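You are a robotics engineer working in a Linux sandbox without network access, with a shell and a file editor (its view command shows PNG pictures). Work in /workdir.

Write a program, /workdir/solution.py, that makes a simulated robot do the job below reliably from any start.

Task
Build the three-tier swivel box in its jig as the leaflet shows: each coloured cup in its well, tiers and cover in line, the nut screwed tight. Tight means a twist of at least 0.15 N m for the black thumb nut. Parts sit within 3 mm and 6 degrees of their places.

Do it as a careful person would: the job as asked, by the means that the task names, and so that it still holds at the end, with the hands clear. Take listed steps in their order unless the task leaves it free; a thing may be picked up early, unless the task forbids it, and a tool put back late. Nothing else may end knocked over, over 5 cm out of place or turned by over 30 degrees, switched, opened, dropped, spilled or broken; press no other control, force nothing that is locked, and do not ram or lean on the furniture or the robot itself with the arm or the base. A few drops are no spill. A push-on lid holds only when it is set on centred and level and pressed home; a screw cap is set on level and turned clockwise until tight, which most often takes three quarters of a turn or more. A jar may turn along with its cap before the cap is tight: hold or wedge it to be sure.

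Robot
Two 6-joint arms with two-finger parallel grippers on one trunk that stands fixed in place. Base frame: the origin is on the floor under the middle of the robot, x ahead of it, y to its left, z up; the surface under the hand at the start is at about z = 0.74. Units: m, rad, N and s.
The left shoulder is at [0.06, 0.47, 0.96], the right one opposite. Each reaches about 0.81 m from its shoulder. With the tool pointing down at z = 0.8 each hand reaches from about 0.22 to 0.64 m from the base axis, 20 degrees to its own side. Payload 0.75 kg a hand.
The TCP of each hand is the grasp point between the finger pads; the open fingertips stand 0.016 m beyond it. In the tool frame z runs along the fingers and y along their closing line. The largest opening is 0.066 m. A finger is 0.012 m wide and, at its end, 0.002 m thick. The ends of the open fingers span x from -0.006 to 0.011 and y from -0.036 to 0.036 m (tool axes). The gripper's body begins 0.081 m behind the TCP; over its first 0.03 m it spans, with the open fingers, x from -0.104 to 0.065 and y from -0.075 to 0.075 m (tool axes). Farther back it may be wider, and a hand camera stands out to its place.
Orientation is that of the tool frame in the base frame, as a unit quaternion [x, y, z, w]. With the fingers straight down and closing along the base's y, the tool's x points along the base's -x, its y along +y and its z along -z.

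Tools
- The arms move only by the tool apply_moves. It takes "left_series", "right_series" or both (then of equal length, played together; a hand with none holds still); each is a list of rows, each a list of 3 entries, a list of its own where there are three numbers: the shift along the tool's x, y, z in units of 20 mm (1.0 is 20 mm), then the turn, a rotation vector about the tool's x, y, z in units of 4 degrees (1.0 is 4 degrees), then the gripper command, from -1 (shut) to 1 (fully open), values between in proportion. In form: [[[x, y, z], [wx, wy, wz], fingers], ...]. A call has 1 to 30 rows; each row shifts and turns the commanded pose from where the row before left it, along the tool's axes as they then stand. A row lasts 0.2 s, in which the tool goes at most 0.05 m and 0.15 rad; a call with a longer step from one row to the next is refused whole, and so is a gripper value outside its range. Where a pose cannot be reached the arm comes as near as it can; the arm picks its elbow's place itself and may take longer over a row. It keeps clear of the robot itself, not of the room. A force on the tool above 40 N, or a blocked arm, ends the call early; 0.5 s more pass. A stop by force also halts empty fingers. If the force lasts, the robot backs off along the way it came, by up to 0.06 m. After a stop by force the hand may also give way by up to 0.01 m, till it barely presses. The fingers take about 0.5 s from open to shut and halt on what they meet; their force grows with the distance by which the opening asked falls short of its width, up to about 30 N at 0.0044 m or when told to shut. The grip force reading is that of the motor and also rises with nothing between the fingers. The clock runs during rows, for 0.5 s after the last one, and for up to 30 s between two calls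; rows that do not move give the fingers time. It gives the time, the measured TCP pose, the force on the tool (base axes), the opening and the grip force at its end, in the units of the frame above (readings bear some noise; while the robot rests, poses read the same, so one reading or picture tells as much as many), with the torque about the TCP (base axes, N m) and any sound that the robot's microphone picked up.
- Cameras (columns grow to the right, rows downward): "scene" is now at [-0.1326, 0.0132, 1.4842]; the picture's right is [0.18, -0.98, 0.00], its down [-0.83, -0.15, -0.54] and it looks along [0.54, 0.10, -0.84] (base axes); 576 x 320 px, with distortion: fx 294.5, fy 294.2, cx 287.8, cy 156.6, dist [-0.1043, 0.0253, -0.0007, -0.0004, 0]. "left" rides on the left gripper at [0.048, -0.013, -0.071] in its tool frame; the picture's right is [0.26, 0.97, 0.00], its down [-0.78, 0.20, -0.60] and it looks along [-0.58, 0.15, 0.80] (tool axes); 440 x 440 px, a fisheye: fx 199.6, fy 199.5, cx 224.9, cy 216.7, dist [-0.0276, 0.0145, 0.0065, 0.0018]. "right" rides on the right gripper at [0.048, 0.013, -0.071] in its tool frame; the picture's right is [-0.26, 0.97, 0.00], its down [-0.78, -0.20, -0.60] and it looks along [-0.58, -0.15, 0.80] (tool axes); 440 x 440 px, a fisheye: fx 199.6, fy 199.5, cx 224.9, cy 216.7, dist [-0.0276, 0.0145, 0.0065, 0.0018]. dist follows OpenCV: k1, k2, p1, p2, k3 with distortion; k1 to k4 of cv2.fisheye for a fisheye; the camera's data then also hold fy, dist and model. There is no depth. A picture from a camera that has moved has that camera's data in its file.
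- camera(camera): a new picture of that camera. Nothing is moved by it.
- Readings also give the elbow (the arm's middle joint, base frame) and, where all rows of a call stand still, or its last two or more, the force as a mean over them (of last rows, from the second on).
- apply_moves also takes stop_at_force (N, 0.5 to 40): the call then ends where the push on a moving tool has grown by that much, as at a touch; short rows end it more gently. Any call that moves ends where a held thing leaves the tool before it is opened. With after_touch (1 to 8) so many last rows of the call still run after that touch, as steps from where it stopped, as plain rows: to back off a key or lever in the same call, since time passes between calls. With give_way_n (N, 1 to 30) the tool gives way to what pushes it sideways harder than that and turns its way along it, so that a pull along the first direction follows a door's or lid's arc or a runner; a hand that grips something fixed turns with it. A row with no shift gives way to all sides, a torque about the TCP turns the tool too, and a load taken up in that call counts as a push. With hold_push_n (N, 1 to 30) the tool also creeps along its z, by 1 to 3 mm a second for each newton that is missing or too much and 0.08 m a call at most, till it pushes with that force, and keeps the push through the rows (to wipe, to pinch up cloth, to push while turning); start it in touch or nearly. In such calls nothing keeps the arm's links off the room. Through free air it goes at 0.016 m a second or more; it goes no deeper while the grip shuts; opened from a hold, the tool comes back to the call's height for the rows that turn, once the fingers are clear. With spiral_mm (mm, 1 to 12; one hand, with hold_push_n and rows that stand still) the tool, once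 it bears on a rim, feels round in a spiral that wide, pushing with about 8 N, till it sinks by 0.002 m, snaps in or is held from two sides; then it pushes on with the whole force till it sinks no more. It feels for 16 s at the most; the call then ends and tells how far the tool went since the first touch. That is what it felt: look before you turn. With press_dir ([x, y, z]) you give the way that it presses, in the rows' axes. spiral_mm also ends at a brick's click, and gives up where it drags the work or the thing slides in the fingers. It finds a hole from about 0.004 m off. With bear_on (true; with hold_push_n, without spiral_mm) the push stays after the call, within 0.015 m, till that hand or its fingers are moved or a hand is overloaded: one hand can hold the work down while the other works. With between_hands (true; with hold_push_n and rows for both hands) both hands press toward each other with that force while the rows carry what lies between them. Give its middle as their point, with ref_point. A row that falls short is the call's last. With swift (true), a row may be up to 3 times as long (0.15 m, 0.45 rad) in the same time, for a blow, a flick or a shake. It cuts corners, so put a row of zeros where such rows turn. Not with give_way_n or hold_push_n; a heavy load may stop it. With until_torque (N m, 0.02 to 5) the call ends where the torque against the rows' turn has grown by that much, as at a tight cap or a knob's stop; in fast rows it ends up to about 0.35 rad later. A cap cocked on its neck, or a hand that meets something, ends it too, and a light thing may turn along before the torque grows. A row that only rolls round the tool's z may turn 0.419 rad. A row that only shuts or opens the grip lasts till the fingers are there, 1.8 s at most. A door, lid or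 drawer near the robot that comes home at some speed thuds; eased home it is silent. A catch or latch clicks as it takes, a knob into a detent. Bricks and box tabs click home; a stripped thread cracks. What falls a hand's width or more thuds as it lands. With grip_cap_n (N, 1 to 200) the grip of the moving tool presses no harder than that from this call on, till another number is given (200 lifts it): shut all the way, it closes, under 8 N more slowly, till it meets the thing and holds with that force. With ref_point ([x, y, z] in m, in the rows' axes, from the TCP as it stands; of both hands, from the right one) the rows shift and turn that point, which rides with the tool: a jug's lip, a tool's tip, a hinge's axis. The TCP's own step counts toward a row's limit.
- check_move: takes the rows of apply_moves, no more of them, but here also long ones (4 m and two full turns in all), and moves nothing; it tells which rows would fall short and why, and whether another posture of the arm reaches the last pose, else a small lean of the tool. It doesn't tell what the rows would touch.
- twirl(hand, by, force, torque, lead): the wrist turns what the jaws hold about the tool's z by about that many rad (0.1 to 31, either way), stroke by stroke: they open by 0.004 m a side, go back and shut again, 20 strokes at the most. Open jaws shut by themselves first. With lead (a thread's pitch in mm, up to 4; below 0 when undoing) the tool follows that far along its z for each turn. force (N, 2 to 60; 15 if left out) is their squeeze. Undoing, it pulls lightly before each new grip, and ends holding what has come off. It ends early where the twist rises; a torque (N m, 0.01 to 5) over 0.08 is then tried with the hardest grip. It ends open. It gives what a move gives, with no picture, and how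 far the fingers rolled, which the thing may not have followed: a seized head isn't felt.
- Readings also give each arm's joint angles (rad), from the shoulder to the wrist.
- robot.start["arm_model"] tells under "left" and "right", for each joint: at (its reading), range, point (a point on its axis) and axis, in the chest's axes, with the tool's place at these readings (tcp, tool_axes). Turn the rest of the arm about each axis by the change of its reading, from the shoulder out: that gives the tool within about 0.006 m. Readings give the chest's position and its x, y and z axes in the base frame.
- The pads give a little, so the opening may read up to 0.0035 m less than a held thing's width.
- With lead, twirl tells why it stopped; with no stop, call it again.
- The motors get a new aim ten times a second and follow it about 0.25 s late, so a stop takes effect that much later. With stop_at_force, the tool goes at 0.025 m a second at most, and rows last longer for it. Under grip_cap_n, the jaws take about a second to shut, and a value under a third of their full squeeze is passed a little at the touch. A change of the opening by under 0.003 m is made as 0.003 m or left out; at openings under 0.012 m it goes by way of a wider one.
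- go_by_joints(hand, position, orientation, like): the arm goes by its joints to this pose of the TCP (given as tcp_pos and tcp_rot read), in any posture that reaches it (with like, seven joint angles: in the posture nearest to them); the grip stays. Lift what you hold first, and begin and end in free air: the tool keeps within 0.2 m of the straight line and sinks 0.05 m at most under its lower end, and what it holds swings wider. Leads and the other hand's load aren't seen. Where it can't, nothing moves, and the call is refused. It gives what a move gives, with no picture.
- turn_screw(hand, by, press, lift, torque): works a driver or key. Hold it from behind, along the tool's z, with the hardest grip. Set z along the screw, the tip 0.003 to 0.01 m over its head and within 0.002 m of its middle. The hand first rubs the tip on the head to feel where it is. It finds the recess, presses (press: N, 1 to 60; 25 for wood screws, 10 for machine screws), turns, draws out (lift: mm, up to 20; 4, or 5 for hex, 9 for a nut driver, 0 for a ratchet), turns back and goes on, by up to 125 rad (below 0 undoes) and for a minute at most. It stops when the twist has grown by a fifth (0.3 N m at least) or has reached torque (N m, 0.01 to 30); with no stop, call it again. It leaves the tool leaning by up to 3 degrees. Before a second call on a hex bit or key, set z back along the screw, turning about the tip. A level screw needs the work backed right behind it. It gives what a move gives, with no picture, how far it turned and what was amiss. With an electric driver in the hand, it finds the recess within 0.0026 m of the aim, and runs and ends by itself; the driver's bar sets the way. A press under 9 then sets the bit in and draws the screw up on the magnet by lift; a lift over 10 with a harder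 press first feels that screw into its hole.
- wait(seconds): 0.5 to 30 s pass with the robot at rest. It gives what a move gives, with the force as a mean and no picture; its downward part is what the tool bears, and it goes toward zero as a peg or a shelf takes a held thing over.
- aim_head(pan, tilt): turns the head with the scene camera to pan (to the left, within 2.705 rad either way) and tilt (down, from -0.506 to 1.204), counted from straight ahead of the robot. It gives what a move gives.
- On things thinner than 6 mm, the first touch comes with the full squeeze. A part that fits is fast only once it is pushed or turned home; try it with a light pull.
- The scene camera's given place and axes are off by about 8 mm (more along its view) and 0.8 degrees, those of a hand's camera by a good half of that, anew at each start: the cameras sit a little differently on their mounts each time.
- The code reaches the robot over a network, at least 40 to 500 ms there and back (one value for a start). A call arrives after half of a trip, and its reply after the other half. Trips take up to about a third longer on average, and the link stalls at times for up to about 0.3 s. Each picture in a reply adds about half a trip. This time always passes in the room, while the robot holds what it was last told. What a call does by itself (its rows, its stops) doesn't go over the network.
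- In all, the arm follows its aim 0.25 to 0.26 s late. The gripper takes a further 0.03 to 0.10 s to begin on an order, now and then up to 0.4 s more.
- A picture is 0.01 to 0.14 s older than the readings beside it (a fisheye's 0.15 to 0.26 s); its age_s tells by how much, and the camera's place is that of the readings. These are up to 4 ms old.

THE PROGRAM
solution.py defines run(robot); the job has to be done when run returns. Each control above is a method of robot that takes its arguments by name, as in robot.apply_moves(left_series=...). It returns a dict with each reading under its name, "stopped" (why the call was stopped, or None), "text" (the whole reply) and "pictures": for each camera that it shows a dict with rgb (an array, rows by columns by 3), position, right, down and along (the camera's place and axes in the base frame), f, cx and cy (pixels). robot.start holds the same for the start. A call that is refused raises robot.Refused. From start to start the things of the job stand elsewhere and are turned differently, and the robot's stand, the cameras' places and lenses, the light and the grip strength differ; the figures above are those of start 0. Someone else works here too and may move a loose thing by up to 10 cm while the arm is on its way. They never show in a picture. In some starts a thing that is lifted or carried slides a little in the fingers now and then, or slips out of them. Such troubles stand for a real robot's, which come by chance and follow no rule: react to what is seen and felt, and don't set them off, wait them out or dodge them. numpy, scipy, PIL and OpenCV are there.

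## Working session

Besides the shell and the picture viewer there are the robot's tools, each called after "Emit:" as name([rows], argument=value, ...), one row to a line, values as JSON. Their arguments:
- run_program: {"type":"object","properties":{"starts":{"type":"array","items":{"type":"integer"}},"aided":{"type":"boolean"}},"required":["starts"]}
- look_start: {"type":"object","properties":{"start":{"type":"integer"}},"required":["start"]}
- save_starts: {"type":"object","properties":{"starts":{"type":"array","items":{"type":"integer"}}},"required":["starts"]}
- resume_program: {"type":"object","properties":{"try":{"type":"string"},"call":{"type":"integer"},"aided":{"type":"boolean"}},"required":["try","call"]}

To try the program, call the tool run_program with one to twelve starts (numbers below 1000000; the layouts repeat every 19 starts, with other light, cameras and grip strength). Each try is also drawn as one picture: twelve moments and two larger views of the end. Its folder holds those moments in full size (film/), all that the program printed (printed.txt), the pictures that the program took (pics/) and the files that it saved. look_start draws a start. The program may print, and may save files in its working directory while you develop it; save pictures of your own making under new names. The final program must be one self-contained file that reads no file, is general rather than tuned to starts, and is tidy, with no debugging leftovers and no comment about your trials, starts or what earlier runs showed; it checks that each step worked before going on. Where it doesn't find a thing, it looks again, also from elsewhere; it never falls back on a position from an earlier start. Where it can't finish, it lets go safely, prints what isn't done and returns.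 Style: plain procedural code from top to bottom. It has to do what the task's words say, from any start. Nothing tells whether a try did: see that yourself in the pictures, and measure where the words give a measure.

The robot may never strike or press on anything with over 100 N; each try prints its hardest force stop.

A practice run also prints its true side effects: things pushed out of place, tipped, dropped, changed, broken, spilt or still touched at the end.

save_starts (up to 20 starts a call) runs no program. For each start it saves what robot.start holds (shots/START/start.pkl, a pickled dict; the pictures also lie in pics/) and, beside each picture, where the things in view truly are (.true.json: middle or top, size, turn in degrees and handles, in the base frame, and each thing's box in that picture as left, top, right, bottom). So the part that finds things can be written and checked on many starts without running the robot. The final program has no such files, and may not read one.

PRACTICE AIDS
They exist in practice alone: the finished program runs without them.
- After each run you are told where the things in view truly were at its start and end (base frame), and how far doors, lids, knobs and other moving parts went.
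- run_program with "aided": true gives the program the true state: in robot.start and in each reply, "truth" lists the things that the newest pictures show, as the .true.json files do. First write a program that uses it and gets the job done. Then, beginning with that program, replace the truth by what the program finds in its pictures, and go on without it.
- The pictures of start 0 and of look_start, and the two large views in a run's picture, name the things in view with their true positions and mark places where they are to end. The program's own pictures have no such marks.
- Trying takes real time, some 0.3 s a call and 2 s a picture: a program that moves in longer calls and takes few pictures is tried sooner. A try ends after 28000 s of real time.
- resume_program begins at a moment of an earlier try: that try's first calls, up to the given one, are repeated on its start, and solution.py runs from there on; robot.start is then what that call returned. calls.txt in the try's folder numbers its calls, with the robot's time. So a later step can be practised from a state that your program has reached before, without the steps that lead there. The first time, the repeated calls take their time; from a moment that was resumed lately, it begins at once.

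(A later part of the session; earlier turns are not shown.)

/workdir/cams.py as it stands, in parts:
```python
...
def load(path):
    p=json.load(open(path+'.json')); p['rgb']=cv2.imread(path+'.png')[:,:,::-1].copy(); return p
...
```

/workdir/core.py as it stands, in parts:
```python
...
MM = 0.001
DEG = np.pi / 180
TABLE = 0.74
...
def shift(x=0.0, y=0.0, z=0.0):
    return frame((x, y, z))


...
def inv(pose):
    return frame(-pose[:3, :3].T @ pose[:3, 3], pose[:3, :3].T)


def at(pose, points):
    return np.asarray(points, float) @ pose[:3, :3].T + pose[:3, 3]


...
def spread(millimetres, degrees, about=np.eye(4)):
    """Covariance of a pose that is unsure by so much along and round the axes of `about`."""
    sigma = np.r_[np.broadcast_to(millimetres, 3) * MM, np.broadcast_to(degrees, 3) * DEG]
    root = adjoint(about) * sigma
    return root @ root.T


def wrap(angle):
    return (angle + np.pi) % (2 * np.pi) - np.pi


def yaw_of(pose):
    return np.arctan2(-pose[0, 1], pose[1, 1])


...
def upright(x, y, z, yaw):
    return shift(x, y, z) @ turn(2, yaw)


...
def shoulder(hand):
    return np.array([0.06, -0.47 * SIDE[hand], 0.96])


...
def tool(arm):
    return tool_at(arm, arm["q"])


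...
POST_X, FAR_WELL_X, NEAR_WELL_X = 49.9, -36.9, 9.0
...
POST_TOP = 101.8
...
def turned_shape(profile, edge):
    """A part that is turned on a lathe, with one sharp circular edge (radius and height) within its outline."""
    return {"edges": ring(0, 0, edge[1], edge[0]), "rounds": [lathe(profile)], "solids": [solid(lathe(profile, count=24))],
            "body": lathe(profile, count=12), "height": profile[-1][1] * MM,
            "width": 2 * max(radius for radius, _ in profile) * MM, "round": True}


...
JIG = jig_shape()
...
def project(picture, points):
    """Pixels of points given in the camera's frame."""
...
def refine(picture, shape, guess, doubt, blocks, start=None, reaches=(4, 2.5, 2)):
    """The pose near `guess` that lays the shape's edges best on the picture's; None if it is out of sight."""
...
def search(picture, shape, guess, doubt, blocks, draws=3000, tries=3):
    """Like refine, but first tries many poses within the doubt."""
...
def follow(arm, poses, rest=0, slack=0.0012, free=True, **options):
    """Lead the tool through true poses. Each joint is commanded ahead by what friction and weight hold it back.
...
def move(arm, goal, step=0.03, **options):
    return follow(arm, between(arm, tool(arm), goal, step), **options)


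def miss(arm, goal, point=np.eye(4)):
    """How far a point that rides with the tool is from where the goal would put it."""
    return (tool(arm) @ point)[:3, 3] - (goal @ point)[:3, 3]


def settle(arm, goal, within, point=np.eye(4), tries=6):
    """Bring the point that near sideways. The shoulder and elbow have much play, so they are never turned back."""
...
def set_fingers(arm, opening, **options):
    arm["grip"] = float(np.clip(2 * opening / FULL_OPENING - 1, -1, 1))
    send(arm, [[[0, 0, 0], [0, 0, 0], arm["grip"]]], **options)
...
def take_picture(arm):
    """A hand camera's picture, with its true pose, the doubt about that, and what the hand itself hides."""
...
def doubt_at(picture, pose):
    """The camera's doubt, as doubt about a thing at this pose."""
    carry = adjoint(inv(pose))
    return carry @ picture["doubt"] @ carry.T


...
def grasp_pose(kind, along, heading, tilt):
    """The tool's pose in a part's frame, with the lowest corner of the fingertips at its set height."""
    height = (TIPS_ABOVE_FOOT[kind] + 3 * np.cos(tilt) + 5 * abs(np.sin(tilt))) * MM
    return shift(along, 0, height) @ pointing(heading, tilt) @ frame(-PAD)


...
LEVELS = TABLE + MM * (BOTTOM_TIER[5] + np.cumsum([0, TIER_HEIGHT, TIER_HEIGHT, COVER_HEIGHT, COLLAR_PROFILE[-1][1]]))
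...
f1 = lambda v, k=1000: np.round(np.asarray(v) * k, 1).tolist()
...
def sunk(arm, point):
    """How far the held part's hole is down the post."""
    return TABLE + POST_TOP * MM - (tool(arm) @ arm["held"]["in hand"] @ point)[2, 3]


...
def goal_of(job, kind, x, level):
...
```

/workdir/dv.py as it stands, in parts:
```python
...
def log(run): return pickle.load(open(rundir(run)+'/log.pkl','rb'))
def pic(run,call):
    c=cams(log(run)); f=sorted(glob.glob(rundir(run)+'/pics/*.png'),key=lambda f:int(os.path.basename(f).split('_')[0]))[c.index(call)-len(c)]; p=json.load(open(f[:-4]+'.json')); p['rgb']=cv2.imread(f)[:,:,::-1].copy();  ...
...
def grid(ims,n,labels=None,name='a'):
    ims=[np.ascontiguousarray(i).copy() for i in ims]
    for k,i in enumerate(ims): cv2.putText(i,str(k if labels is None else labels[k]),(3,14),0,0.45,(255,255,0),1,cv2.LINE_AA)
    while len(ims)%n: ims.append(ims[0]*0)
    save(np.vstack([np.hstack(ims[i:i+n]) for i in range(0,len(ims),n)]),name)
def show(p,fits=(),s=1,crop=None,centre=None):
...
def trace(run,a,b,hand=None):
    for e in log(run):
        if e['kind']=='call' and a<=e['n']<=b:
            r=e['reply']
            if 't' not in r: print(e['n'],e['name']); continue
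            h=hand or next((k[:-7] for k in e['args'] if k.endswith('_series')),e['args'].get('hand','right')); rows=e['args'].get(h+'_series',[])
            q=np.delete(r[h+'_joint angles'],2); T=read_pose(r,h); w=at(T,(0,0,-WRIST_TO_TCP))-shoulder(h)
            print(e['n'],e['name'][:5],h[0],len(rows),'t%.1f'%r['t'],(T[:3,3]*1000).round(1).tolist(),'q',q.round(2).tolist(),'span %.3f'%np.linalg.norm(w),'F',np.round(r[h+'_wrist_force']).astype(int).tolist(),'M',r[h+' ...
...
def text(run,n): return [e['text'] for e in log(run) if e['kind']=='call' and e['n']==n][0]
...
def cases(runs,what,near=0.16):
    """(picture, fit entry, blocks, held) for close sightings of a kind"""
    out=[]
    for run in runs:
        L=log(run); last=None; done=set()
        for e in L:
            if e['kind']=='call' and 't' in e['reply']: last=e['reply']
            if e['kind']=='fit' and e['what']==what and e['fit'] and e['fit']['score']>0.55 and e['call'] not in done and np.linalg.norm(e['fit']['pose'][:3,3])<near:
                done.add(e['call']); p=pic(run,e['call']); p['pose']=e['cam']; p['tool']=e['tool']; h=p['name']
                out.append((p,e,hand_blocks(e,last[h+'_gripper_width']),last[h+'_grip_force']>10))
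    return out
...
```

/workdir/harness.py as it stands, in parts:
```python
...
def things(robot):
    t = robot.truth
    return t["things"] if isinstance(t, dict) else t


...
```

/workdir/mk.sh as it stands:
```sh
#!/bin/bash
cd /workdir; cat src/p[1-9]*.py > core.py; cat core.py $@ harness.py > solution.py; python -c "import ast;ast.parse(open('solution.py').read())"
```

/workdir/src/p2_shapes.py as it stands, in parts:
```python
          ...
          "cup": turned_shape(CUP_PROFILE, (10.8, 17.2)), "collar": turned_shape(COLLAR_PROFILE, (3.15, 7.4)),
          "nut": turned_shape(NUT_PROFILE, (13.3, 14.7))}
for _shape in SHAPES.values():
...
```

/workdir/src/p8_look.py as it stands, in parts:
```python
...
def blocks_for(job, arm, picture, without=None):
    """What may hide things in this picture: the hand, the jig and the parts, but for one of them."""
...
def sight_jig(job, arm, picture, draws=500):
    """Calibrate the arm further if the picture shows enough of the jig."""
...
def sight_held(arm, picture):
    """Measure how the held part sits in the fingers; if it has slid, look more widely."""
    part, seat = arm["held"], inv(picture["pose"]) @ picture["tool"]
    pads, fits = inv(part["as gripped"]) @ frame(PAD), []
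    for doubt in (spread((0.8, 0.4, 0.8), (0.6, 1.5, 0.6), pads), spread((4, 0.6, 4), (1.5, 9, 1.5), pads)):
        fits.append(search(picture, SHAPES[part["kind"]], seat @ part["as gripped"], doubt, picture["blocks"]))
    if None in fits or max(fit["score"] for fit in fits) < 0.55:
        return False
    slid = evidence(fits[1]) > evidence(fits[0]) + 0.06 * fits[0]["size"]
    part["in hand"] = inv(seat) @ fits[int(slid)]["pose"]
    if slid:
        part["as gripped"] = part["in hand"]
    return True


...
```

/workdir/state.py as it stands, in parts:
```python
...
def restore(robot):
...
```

```bash
cd /workdir && cat > x2.py <<'E'


def run(robot):
    job = restore(robot)
    arm = next(a for a in job["arms"].values() if a["held"]); part = arm["held"]; h = arm["hand"]
    def tell(tag):
        r = robot.last
        robot.camera(camera=h)
        t = {t["name"][-6:]: t for t in things(robot)}
        print(tag, "%d" % (a / DEG), "M", r[h + "_ft_torque"][2], [(x["centre"][2], int(x["yaw"]), x["tilt"]) for n, x in t.items() if "nut" in n][0], r[h + "_gripper_width"], r[h + "_grip_force"])
    goal = goal_of(job, "nut", POST_X, 4)
    yaw = yaw_of(tool(arm) @ part["in hand"])
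    entry = upright(*goal[:2, 3], TABLE + POST_TOP * MM, yaw)
    move(arm, shift(z=-0.006) @ entry @ inv(part["in hand"]), 0.003, rest=2, free=False)
    grasp = grasp_pose("nut", 0, 0, 0)
    foot = TABLE + POST_TOP * MM - 0.003
    pose = lambda a, z: upright(*goal[:2, 3], z, a) @ grasp
    a = yaw_of(tool(arm))
    bearing = np.arctan2(*(goal[:3, 3] - shoulder(h))[1::-1])
    a = bearing + wrap(a - bearing)
    hi, lo = bearing + 2.6, bearing - 2.6
    for k in range(8):
        for part_end in ([lo] if k < 7 else np.linspace(hi, lo, 21)[1:]):
            angles = np.linspace(a, part_end, int(abs(a - part_end) / 0.14) + 2)[1:]
            feet = np.maximum(foot - (a - angles) / 2 / np.pi * MM, LEVELS[4])
            s = follow(arm, [pose(x, z) for x, z in zip(angles, feet)], free=False)
            a, foot = part_end, feet[-1]
            if k > 5: tell("%d" % k)
            if arm["opening"] < 0.024: break
        set_fingers(arm, 0.04)
        if k == 7: break
        follow(arm, [pose(x, foot) for x in np.linspace(lo, hi, 39)[1:]])
        a = hi
        set_fingers(arm, 0)
    move(arm, shift(z=0.05) @ tool(arm))
    tell("end")
E
./mk.sh state.py x2.py; python - <<'E'
from dv import *
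import glob
for r in sorted(glob.glob('runs/0[01]*')):
    try: L=log(r.split('/')[1])
    except Exception: continue
    g=[max(e['reply'].get(h+'_grip_force',0) for e in L if e['kind']=='call') for h in ('left','right')]
    print(r[5:],g,end='; ')
print()
trace('013_start197',238,244)
print(text('013_start197',243)[:300])
E
```

```text
Traceback (most recent call last):
  File "<stdin>", line 6, in <module>
  File "<stdin>", line 6, in <genexpr>
KeyError: 'kind'
```

Emit:
resume_program(try="013_start197", call=325, aided=true)

```text
start 197: the program ran to its end; ended at 616 s after 86 calls; force stops 0; side effects: none; picture: runs/017_start197/film.png
truly, at the start (base frame, m): pale tier middle [0.532, 0.227, 0.751], turned -171.0 degrees; dark tier middle [0.437, -0.237, 0.751], turned 84.0 degrees; swivel cover middle [0.252, -0.276, 0.746], turned -153.0 degrees; little lacquered cup middle [0.28, 0.345, 0.748], turned 71.0 degrees; little lacquered cup middle [0.257, 0.15, 0.748], turned -167.0 degrees; little lacquered cup middle [0.48, -0.042, 0.748], turned -101.0 degrees; little lacquered cup middle [0.413, -0.138, 0.748], turned 95.0 degrees; little lacquered cup middle [0.31, -0.104, 0.748], turned 101.0 degrees; little lacquered cup middle [0.285, 0.059, 0.748], turned 53.0 degrees; brass collar middle [0.264, -0.054, 0.744], turned 168.0 degrees; black thumb nut middle [0.28, -0.161, 0.752], turned 118.0 degrees; bottom tier middle [0.4, -0.02, 0.793], turned -90.0 degrees; grooved post middle [0.45, -0.512, 0.797], turned -90.0 degrees; leaflet middle [0.632, -0.082, 0.873], turned -92.0 degrees; grooved post middle [0.45, -0.578, 0.797], turned 0.0 degrees; grooved post middle [0.45, -0.642, 0.797], turned -90.0 degrees
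truly, at the end (base frame, m): pale tier middle [0.4, -0.02, 0.778], turned -90.0 degrees; dark tier middle [0.398, -0.02, 0.801], turned -88.0 degrees; swivel cover middle [0.4, -0.02, 0.819], turned -90.0 degrees; brass collar middle [0.4, -0.07, 0.829], turned 133.0 degrees; black thumb nut middle [0.399, -0.07, 0.845], turned 76.0 degrees; bottom tier middle [0.4, -0.02, 0.793], turned -91.0 degrees; leaflet middle [0.632, -0.082, 0.873], turned -92.0 degrees
6 -99 M 0.11 (0.845, -24, 0) 0.0256 33.1
7 183 M 0.03 (0.845, -39, 0) 0.0258 33.6
7 168 M 0.13 (0.845, -53, 0) 0.0258 32.7
7 154 M 0.08 (0.845, -68, 0) 0.0258 33.3
7 139 M 0.1 (0.845, -83, 0) 0.0258 32.9
7 124 M 0.07 (0.845, -98, 0) 0.0258 32.4
7 109 M 0.04 (0.845, -113, 0) 0.0258 33.2
7 94 M 0.1 (0.845, -127, 0) 0.0258 33.3
7 79 M 0.06 (0.845, -143, 0) 0.0258 32.7
7 64 M 0.09 (0.845, -157, 0) 0.0258 32.6
7 49 M 0.07 (0.845, -172, 0) 0.0258 33.5
7 34 M 0.09 (0.845, 173, 0) 0.0258 33.4
7 20 M 0.06 (0.845, 158, 0) 0.0258 33.2
7 5 M 0.09 (0.845, 144, 0) 0.0258 33.4
7 -9 M 0.16 (0.845, 129, 0) 0.0258 32.9
7 -24 M 0.15 (0.845, 114, 0) 0.0258 32.9
7 -39 M 0.17 (0.845, 106, 0) 0.0258 33.2
7 -54 M 0.24 (0.845, 94, 0) 0.0256 32.9
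7 -69 M 0.38 (0.845, 82, 0) 0.0256 32.8
7 -84 M 0.17 (0.845, 77, 0) 0.0256 32.7
7 -99 M 0.36 (0.845, 76, 0) 0.0258 32.3
end -99 M 0.01 (0.845, 76, 0) 0.0399 0.0
calls 411 t 616.0 cpu 1
```

```bash
cd /workdir && python - <<'E'
from dv import *
ims=[];lab=[]
for run in ('013_start190','013_start194','013_start197'):
    C=cases([run],'nut',0.2)
    for p,e,b,held in [C[0],C[len(C)//2],C[-1]]:
        f=e['fit']; uv=project(p,at(f['pose'],f['points'])); c=(uv.min(0)+uv.max(0))/2
        im=show(p,[f],4,330,c); ims.append(np.uint8(255*(im/255)**0.6)); lab.append('%d %.2f'%(p['call'],f['score']))
grid(ims,3,lab)
trace('013_start197',238,244)
print(text('013_start197',243)[:200])
for r in ('013_start190','013_start194','013_start197','012_start21','012_start7'):
    print([max(e['reply'].get(h+'_grip_force',0) for e in log(r) if e['kind']=='call') for h in ('left','right')])
E
```

```text
238 camera
239 apply r 1 t353.4 [309.6, -97.6, 760.0] q [1.13, 0.78, 1.47, -0.37, 1.15, 2.43] span 0.486 F [-8, -16, 5] M [-0.03, -0.03, 0.03] w 0.0491 
240 apply r 5 t355.5 [308.4, -97.4, 780.9] q [1.13, 0.73, 1.48, -0.36, 1.18, 2.41] span 0.486 F [-3, -4, -1] M [0.25, -0.14, 0.09] w 0.0 STOP
241 apply r 1 t356.7 [308.3, -97.7, 781.2] q [1.13, 0.73, 1.48, -0.36, 1.19, 2.41] span 0.486 F [-4, -9, 0] M [0.25, -0.13, 0.13] w 0.0659 
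242 apply r 4 t358.1 [307.2, -95.0, 834.8] q [1.13, 0.63, 1.45, -0.33, 1.3, 2.36] span 0.491 F [-1, -4, -10] M [0.27, -0.19, 0.09] w 0.0659 
243 apply r 22 t363.1 [324.5, -97.4, 913.1] q [0.95, 0.39, 1.52, 0.01, 1.2, 0.03] span 0.477 F [2, 3, 7] M [-0.24, 0.21, -0.03] w 0.0659 
244 camera
t: 363.1
left_tcp_pos: [0.2567, 0.4262, 1.0492]
left_tcp_rot: [0.031, 0.999, 0.005, 0.019]
left_wrist_force: [0.0, 0.1, -0.2]
left_mean force: [0.23, 0.23, 0.08]
left_ft_torque: [-0.03, 0.0, 0.01]
lef
[33.5, 33.6]
[33.7, 33.7]
[33.6, 33.7]
[0.3, 0.2]
[0.2, 0.2]
```

View /workdir/v/a.png

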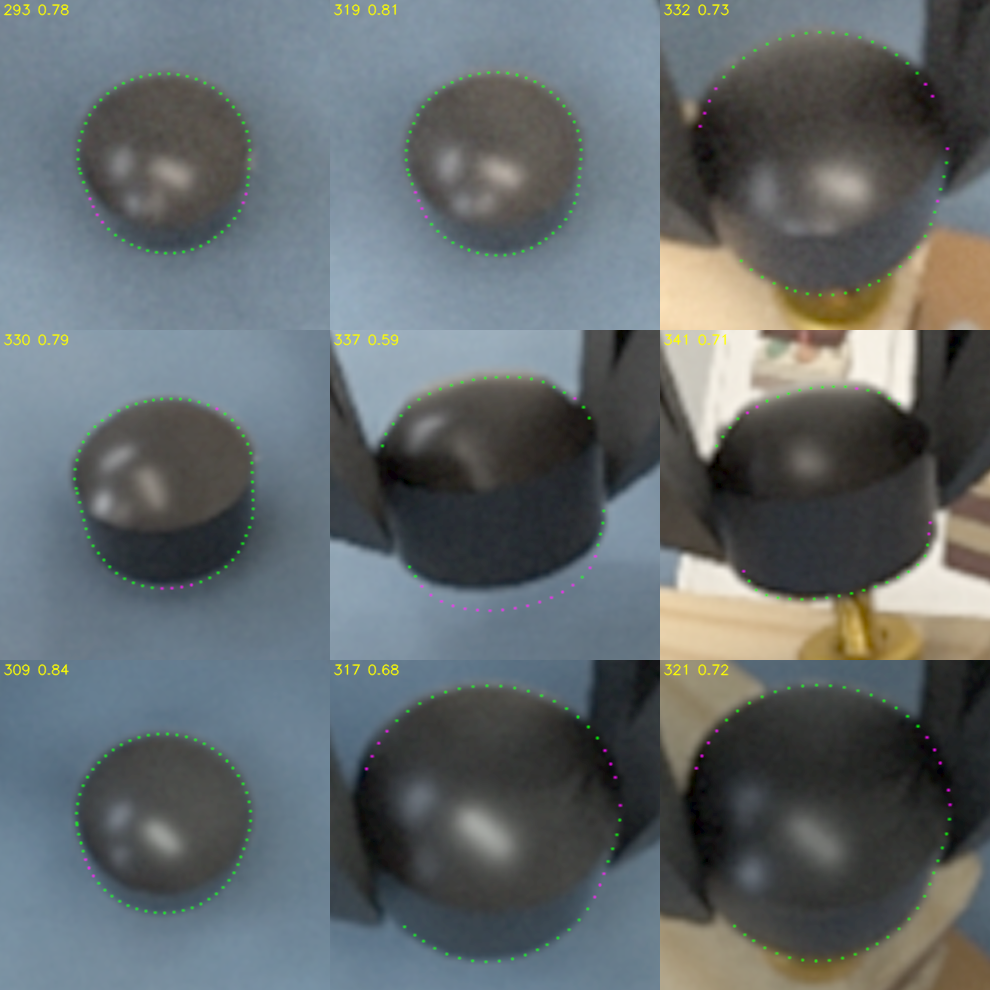

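```bash
cd /workdir && cat > t6.py <<'E'
from dv import *
runs=sys.argv[1:]
def shape_of(v):
    r0,z0,r,h,ra,za,rb,zb,H=v; prof=[(r0,z0),(r,h),(ra,za),(rb,zb),(2.5,H)]
    return turned_shape(prof,(r,h)),prof
C=cases(runs,'nut',0.2); print(len(C))
def cost(v,out=None):
    sh=shape_of(v)[0]; tot=[]
    for p,e,b,held in C:
        g=e['fit']['pose']; W=p['pose']@g
        if held: g=inv(p['pose'])@upright(*W[:3,3],0); d=spread((1.5,1.5,1.5),(.5,.5,.01))
        else: g=inv(p['pose'])@upright(W[0,3],W[1,3],(W[2,3]+TABLE)/2,0); d=spread((1,1,.7),(.2,.2,.01))
        f=refine(p,sh,g,d,b,reaches=(4,3,2)); tot.append(f['score']-0.01*f['surprise'] if f else 0.5)
        if out is not None: out.append((p,f))
    return -np.mean(tot)
v=np.array([12.4,1,13.4,15,11,18,7.5,21,23.]); st=[.3,.5,.2,.4,0,.5,0,.5,.5]; best=cost(v); print(best)
for scale in (1,1,.5,.5):
    for i in range(len(v)):
        for sg in (1,-1):
            moved=False
            while st[i]:
                w=v.copy(); w[i]+=sg*scale*st[i]; c=cost(w)
                if c<best-1e-4: v,best,moved=w,c,True
                else: break
            if moved: break
print(best,np.round(shape_of(v)[1],2).tolist())
out=[]; cost(v,out); print([round(f['score'],2) for p,f in out])
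out=sorted(out,key=lambda x:x[1]['score'])[:6]
grid([np.uint8(255*(show(p,[f],4,330)/255)**0.6) for p,f in out],3,['%d %.2f'%(p['call'],f['score']) for p,f in out])
E
python t6.py 013_start190 013_start194 013_start197
```

```text
24
-0.6778095543925063
-0.7660555367939765 [[13.15, 1.25], [13.6, 15.4], [11.0, 19.0], [7.5, 20.25], [2.5, 22.25]]
[np.float64(0.78), np.float64(0.81), np.float64(0.79), np.float64(0.86), np.float64(0.81), np.float64(0.79), np.float64(0.79), np.float64(0.81), np.float64(0.79), np.float64(0.81), np.float64(0.72), np.float64(0.72), np.float64(0.89), np.float64(0.86), np.float64(0.84), np.float64(0.78), np.float64(0.55), np.float64(0.5), np.float64(0.86), np.float64(0.84), np.float64(0.8), np.float64(0.81), np.float64(0.75), np.float64(0.77)]
```

View /workdir/v/a.png

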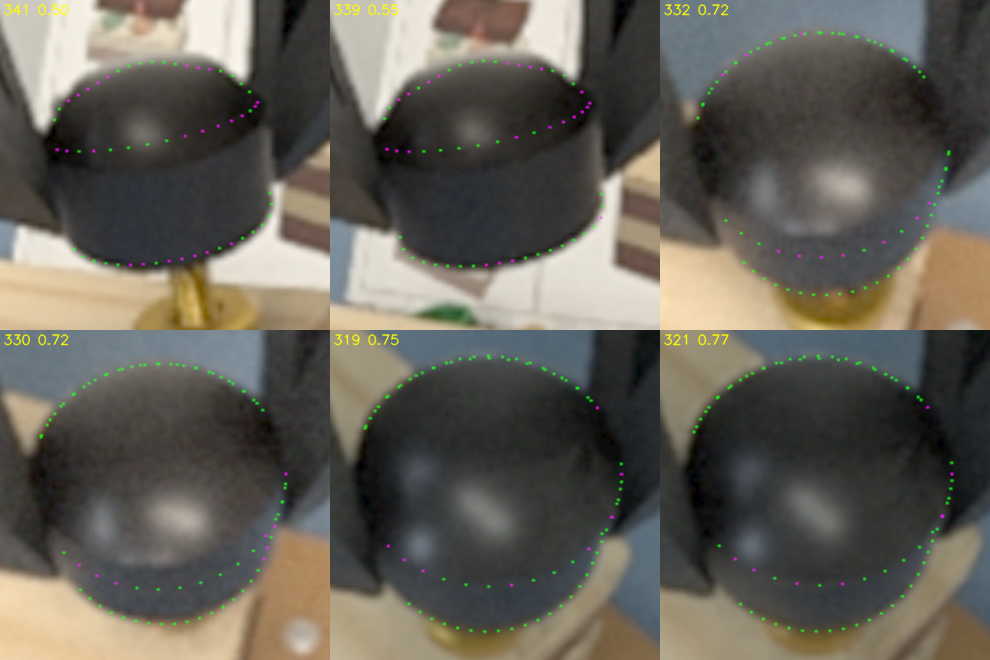

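```bash
cd /workdir && python - <<'E'
import json,glob
t=json.load(open(glob.glob('shots/0/pics/*scene*.true.json')[0]))
t=t['things'] if isinstance(t,dict) else t
for x in t: print({k:v for k,v in x.items() if k not in('box',)}) if any(s in x['name'] for s in('nut','collar','cover','pale','bottom')) else 0
E
python - <<'E'
import re
s=open('/workdir/t6.py').read()
s=s.replace("C=cases(runs,'nut',0.2); print(len(C))","""C=[]
for run in runs:
    c=cases([run],'nut',0.2); first=next(e['guess'] for p,e,b,h in c if h)
    for p,e,b,h in c: e['first']=first
    C+=c""").replace("g=inv(p['pose'])@upright(*W[:3,3],0); d=spread((1.5,1.5,1.5),(.5,.5,.01))","g=e['first']; d=spread((1.,1.,1.),(.5,.5,.01))")
s=s.replace("[12.4,1,13.4,15,11,18,7.5,21,23.]","[13,1.2,13.5,15.4,11,18.5,7.5,21,22.5]").replace("[round(f['score'],2) for p,f in out]","f1([f['score'] for p,f in out],100)")
open('/workdir/t6.py','w').write(s)
E
python t6.py 013_start190 013_start194 013_start197
```

```text
{'name': 'pale tier', 'centre': [0.544, 0.073, 0.751], 'size': [0.124, 0.05, 0.023], 'yaw': 164.0, 'tilt': 0, 'foot_top_z': [0.74, 0.763]}
{'name': 'swivel cover', 'centre': [0.369, -0.339, 0.746], 'size': [0.124, 0.05, 0.012], 'yaw': -113.0, 'tilt': 0, 'foot_top_z': [0.74, 0.752]}
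{'name': 'brass collar', 'centre': [0.408, -0.094, 0.744], 'size': [0.018, 0.018, 0.008], 'yaw': -38.0, 'tilt': 0, 'foot_top_z': [0.74, 0.748]}
{'name': 'black thumb nut', 'centre': [0.312, -0.178, 0.752], 'size': [0.027, 0.027, 0.024], 'yaw': 66.0, 'tilt': 0, 'foot_top_z': [0.74, 0.763]}
{'name': 'bottom tier', 'centre': [0.5, -0.07, 0.793], 'size': [0.124, 0.05, 0.098], 'yaw': -90.0, 'tilt': 0, 'foot_top_z': [0.744, 0.842]}
-0.7599462897605637
-0.7989377138726234 [[13.15, 1.95], [13.5, 15.8], [11.0, 19.0], [7.5, 20.0], [2.5, 20.5]]
[78.4, 80.8, 78.5, 85.5, 81.7, 77.5, 80.1, 81.8, 76.9, 80.9, 78.5, 78.6, 88.9, 87.1, 84.3, 80.8, 79.3, 82.1, 86.3, 83.2, 79.8, 82.8, 79.0, 80.0]
```

View /workdir/v/a.png

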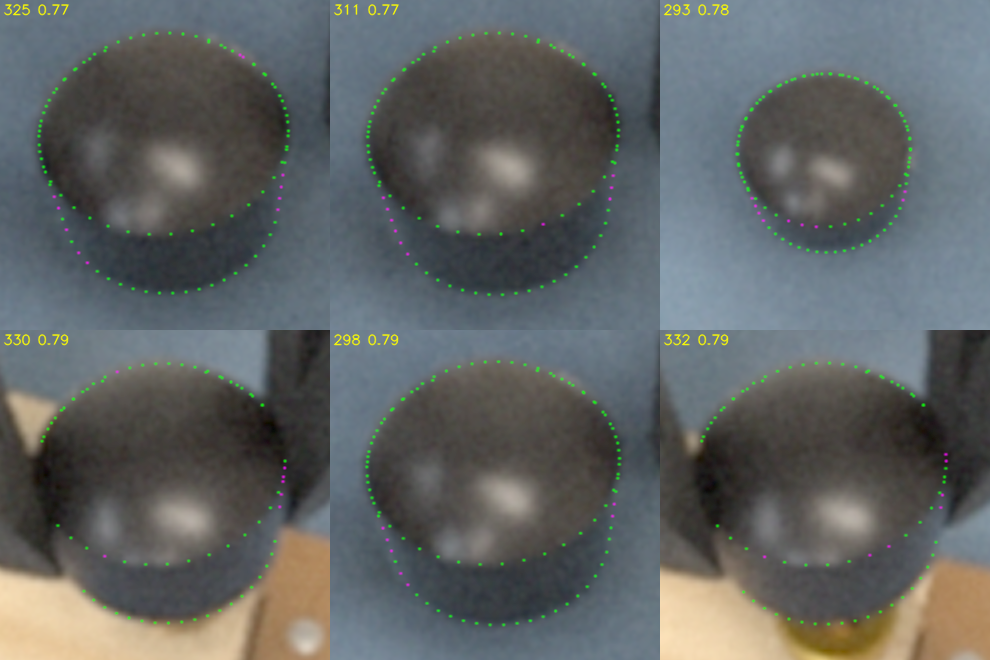

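```bash
cd /workdir && sed -i 's/^NUT_PROFILE = .*/NUT_PROFILE = [(11.5, 0.6), (13.15, 1.8), (13.5, 15.7), (11, 19), (7.5, 20.6), (2.5, 22)]/; s/turned_shape(NUT_PROFILE, (13.3, 14.7))/turned_shape(NUT_PROFILE, (13.5, 15.7))/' src/p2_shapes.py && ./mk.sh && python - <<'E'
from dv import *
ims=[];lab=[]
for run,calls in (('013_start197',(58,75,103,145,173,214)),('013_start194',(58,77,160,209,227,272))):
    for c in calls:
        p=pic(run,c); ims.append(show(p,[],1,260,(225,200))); lab.append(c)
grid(ims,4,lab)
E
```

```text
(no output)
```

View /workdir/v/a.png

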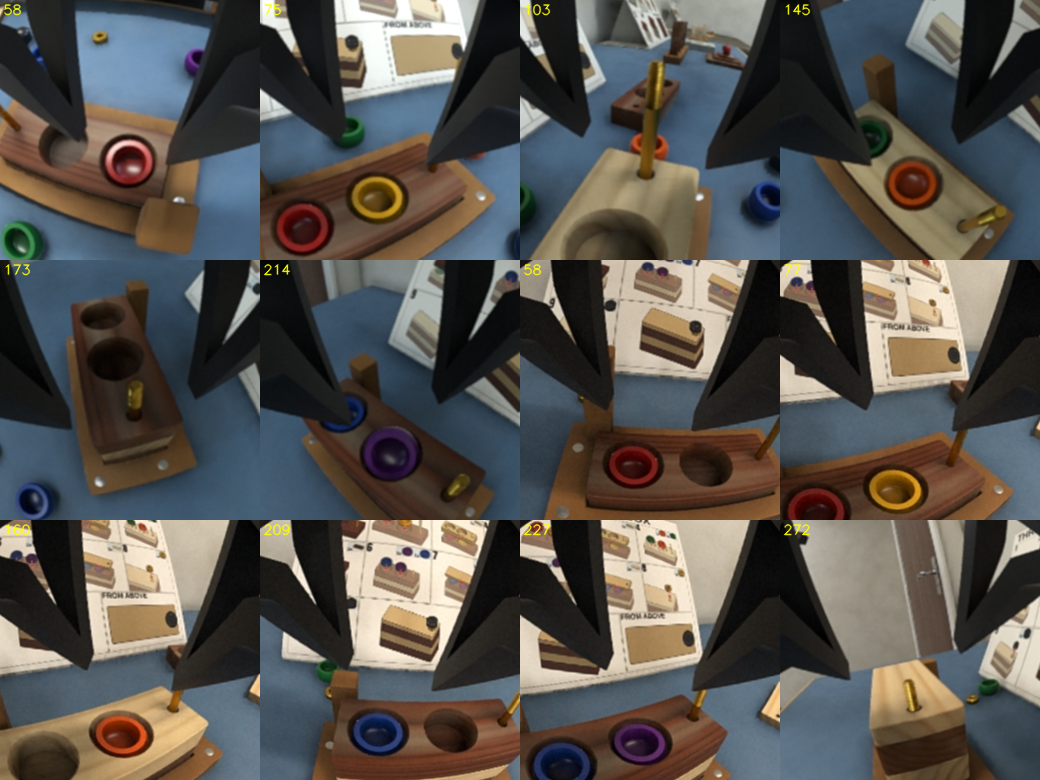

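```bash
cd /workdir && cat > x2.py <<'E'


def run(robot):
    job = restore(robot)
    arm = next(a for a in job["arms"].values() if a["held"]); part = arm["held"]; h = arm["hand"]
    goal = goal_of(job, "nut", POST_X, 4)
    yaw = yaw_of(tool(arm) @ part["in hand"])
    def tr():
        t = {t["name"][-6:]: t for t in things(robot)}
        return [(f1(x["centre"]), x["tilt"]) for n, x in t.items() if "nut" in n or "collar" in n]
    for dx, dy in ((0, 0), (1, 0), (2, 0), (3, 0), (4, 0), (-2, 0), (-3, 0), (0, 2), (0, 3), (0, -2), (0, -3), (0, 0)):
        entry = upright(goal[0, 3] + dx * MM, goal[1, 3] + dy * MM, TABLE + POST_TOP * MM, yaw)
        move(arm, shift(z=0.016) @ entry @ inv(part["in hand"]), 0.008, rest=2)
        picture = take_picture(arm)
        up = tr()
        sight_held(arm, picture), sight_jig(job, arm, picture)
        move(arm, shift(z=0.006) @ entry @ inv(part["in hand"]), 0.004, rest=2)
        settle(arm, shift(z=0.005) @ entry @ inv(part["in hand"]), 0.5 * MM, part["in hand"])
        m = miss(arm, entry @ inv(part["in hand"]), part["in hand"])
        move(arm, shift(z=-0.007) @ entry @ inv(part["in hand"]), 0.003, rest=2, free=False)
        s = sunk(arm, np.eye(4))
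        picture = take_picture(arm)
        sight_held(arm, picture)
        fit = search(picture, JIG, inv(picture["pose"]) @ job["jig"], doubt_at(picture, job["jig"]) + spread(1, 0.3), blocks_for(job, arm, picture, JIG), 500, 4)
        rel = inv(fit["pose"]) @ inv(picture["pose"]) @ picture["tool"] @ part["in hand"]
        print((dx, dy), f1(m), "read %.1f" % (s * 1000), "seen", f1(rel[:3, 3] - np.array([POST_X, 0, POST_TOP]) * MM), "%.2f" % fit["score"], tr(), "before", up[0][0][2])
E
sed -i 's/    for doubt in (spread((0.8, 0.4, 0.8), (0.6, 1.5, 0.6), pads), spread((4, 0.6, 4), (1.5, 9, 1.5), pads)):/    swing = 1.5 if SHAPES[part["kind"]]["round"] else 9\n    for doubt in (spread((0.8, 0.4, 0.8), (0.6, 1, 0.6), pads), spread((4, 0.6, 4), (1, swing, 1), pads)):/' src/p8_look.py
./mk.sh state.py x2.py
```

```text
(no output)
```

Emit:
resume_program(try="013_start197", call=325, aided=true)

```text
start 197: the program ran to its end; ended at 551 s after 88 calls; force stops 0; side effects: sb knob is still touched; picture: runs/018_start197/film.png
truly, at the start (base frame, m): pale tier middle [0.532, 0.227, 0.751], turned -171.0 degrees; dark tier middle [0.437, -0.237, 0.751], turned 84.0 degrees; swivel cover middle [0.252, -0.276, 0.746], turned -153.0 degrees; little lacquered cup middle [0.28, 0.345, 0.748], turned 71.0 degrees; little lacquered cup middle [0.257, 0.15, 0.748], turned -167.0 degrees; little lacquered cup middle [0.48, -0.042, 0.748], turned -101.0 degrees; little lacquered cup middle [0.413, -0.138, 0.748], turned 95.0 degrees; little lacquered cup middle [0.31, -0.104, 0.748], turned 101.0 degrees; little lacquered cup middle [0.285, 0.059, 0.748], turned 53.0 degrees; brass collar middle [0.264, -0.054, 0.744], turned 168.0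 degrees; black thumb nut middle [0.28, -0.161, 0.752], turned 118.0 degrees; bottom tier middle [0.4, -0.02, 0.793], turned -90.0 degrees; grooved post middle [0.45, -0.512, 0.797], turned -90.0 degrees; leaflet middle [0.632, -0.082, 0.873], turned -92.0 degrees; grooved post middle [0.45, -0.578, 0.797], turned 0.0 degrees; grooved post middle [0.45, -0.642, 0.797], turned -90.0 degrees
truly, at the end (base frame, m): pale tier middle [0.397, -0.021, 0.778], turned -85.0 degrees; dark tier middle [0.398, -0.021, 0.801], turned -87.0 degrees; swivel cover middle [0.397, -0.021, 0.819], turned -86.0 degrees; brass collar middle [0.401, -0.071, 0.829], turned 137.0 degrees; black thumb nut middle [0.402, -0.067, 0.853], turned 118.0 degrees; bottom tier middle [0.4, -0.021, 0.793], turned -90.0 degrees; leaflet middle [0.632, -0.082, 0.873], turned -92.0 degrees
(0, 0) [0.4, 0.3, 5.7] read 3.8 seen [-0.5, 0.5, -3.7] 0.90 [([399.0, -70.0, 829.0], 0), ([400.0, -70.0, 851.0], 0)] before 829.0
(1, 0) [0.1, 0.4, 4.9] read 3.6 seen [-0.9, 1.4, -3.3] 0.90 [([401.0, -69.0, 829.0], 0), ([401.0, -70.0, 851.0], 0)] before 829.0
(2, 0) [0.1, -0.2, 5.6] read 1.2 seen [-0.8, 3.5, -0.3] 0.90 [([400.0, -70.0, 829.0], 0), ([403.0, -69.0, 853.0], 3)] before 829.0
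(3, 0) [0.3, 0.2, 5.5] read 0.6 seen [0.1, 3.6, -0.3] 0.89 [([400.0, -70.0, 829.0], 0), ([403.0, -71.0, 854.0], 0)] before 829.0
(4, 0) [-0.1, -0.4, 2.3] read 1.0 seen [-1.8, 5.2, -0.1] 0.89 [([400.0, -70.0, 829.0], 0), ([405.0, -69.0, 853.0], 2)] before 829.0
(-2, 0) [0.3, -0.3, 6.0] read 3.7 seen [-0.6, 0.5, -3.5] 0.89 [([399.0, -70.0, 829.0], 0), ([400.0, -70.0, 851.0], 0)] before 829.0
(-3, 0) [0.3, 0.4, 6.1] read 1.8 seen [-4.1, 0.5, -0.8] 0.89 [([401.0, -70.0, 829.0], 0), ([400.0, -66.0, 853.0], 7)] before 829.0
(0, 2) [-0.0, -0.1, 4.6] read 3.6 seen [-1.0, 0.8, -3.4] 0.89 [([400.0, -70.0, 829.0], 0), ([400.0, -69.0, 851.0], 0)] before 829.0
(0, 3) [-0.0, -0.7, 1.8] read 0.5 seen [-5.0, 2.0, -0.1] 0.89 [([400.0, -70.0, 829.0], 0), ([401.0, -65.0, 854.0], 0)] before 829.0
(0, -2) [0.2, -0.2, 2.3] read 3.8 seen [-0.2, 1.3, -3.3] 0.89 [([401.0, -70.0, 829.0], 0), ([401.0, -70.0, 851.0], 0)] before 829.0
(0, -3) [-0.4, -0.2, 6.2] read 3.6 seen [-0.0, 1.5, -3.2] 0.90 [([401.0, -71.0, 829.0], 0), ([401.0, -70.0, 851.0], 0)] before 829.0
(0, 0) [-0.4, 0.1, 2.5] read 1.2 seen [-2.7, 2.4, -0.2] 0.89 [([401.0, -71.0, 829.0], 0), ([402.0, -67.0, 853.0], 3)] before 829.0
calls 413 t 551.0 cpu 5
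```

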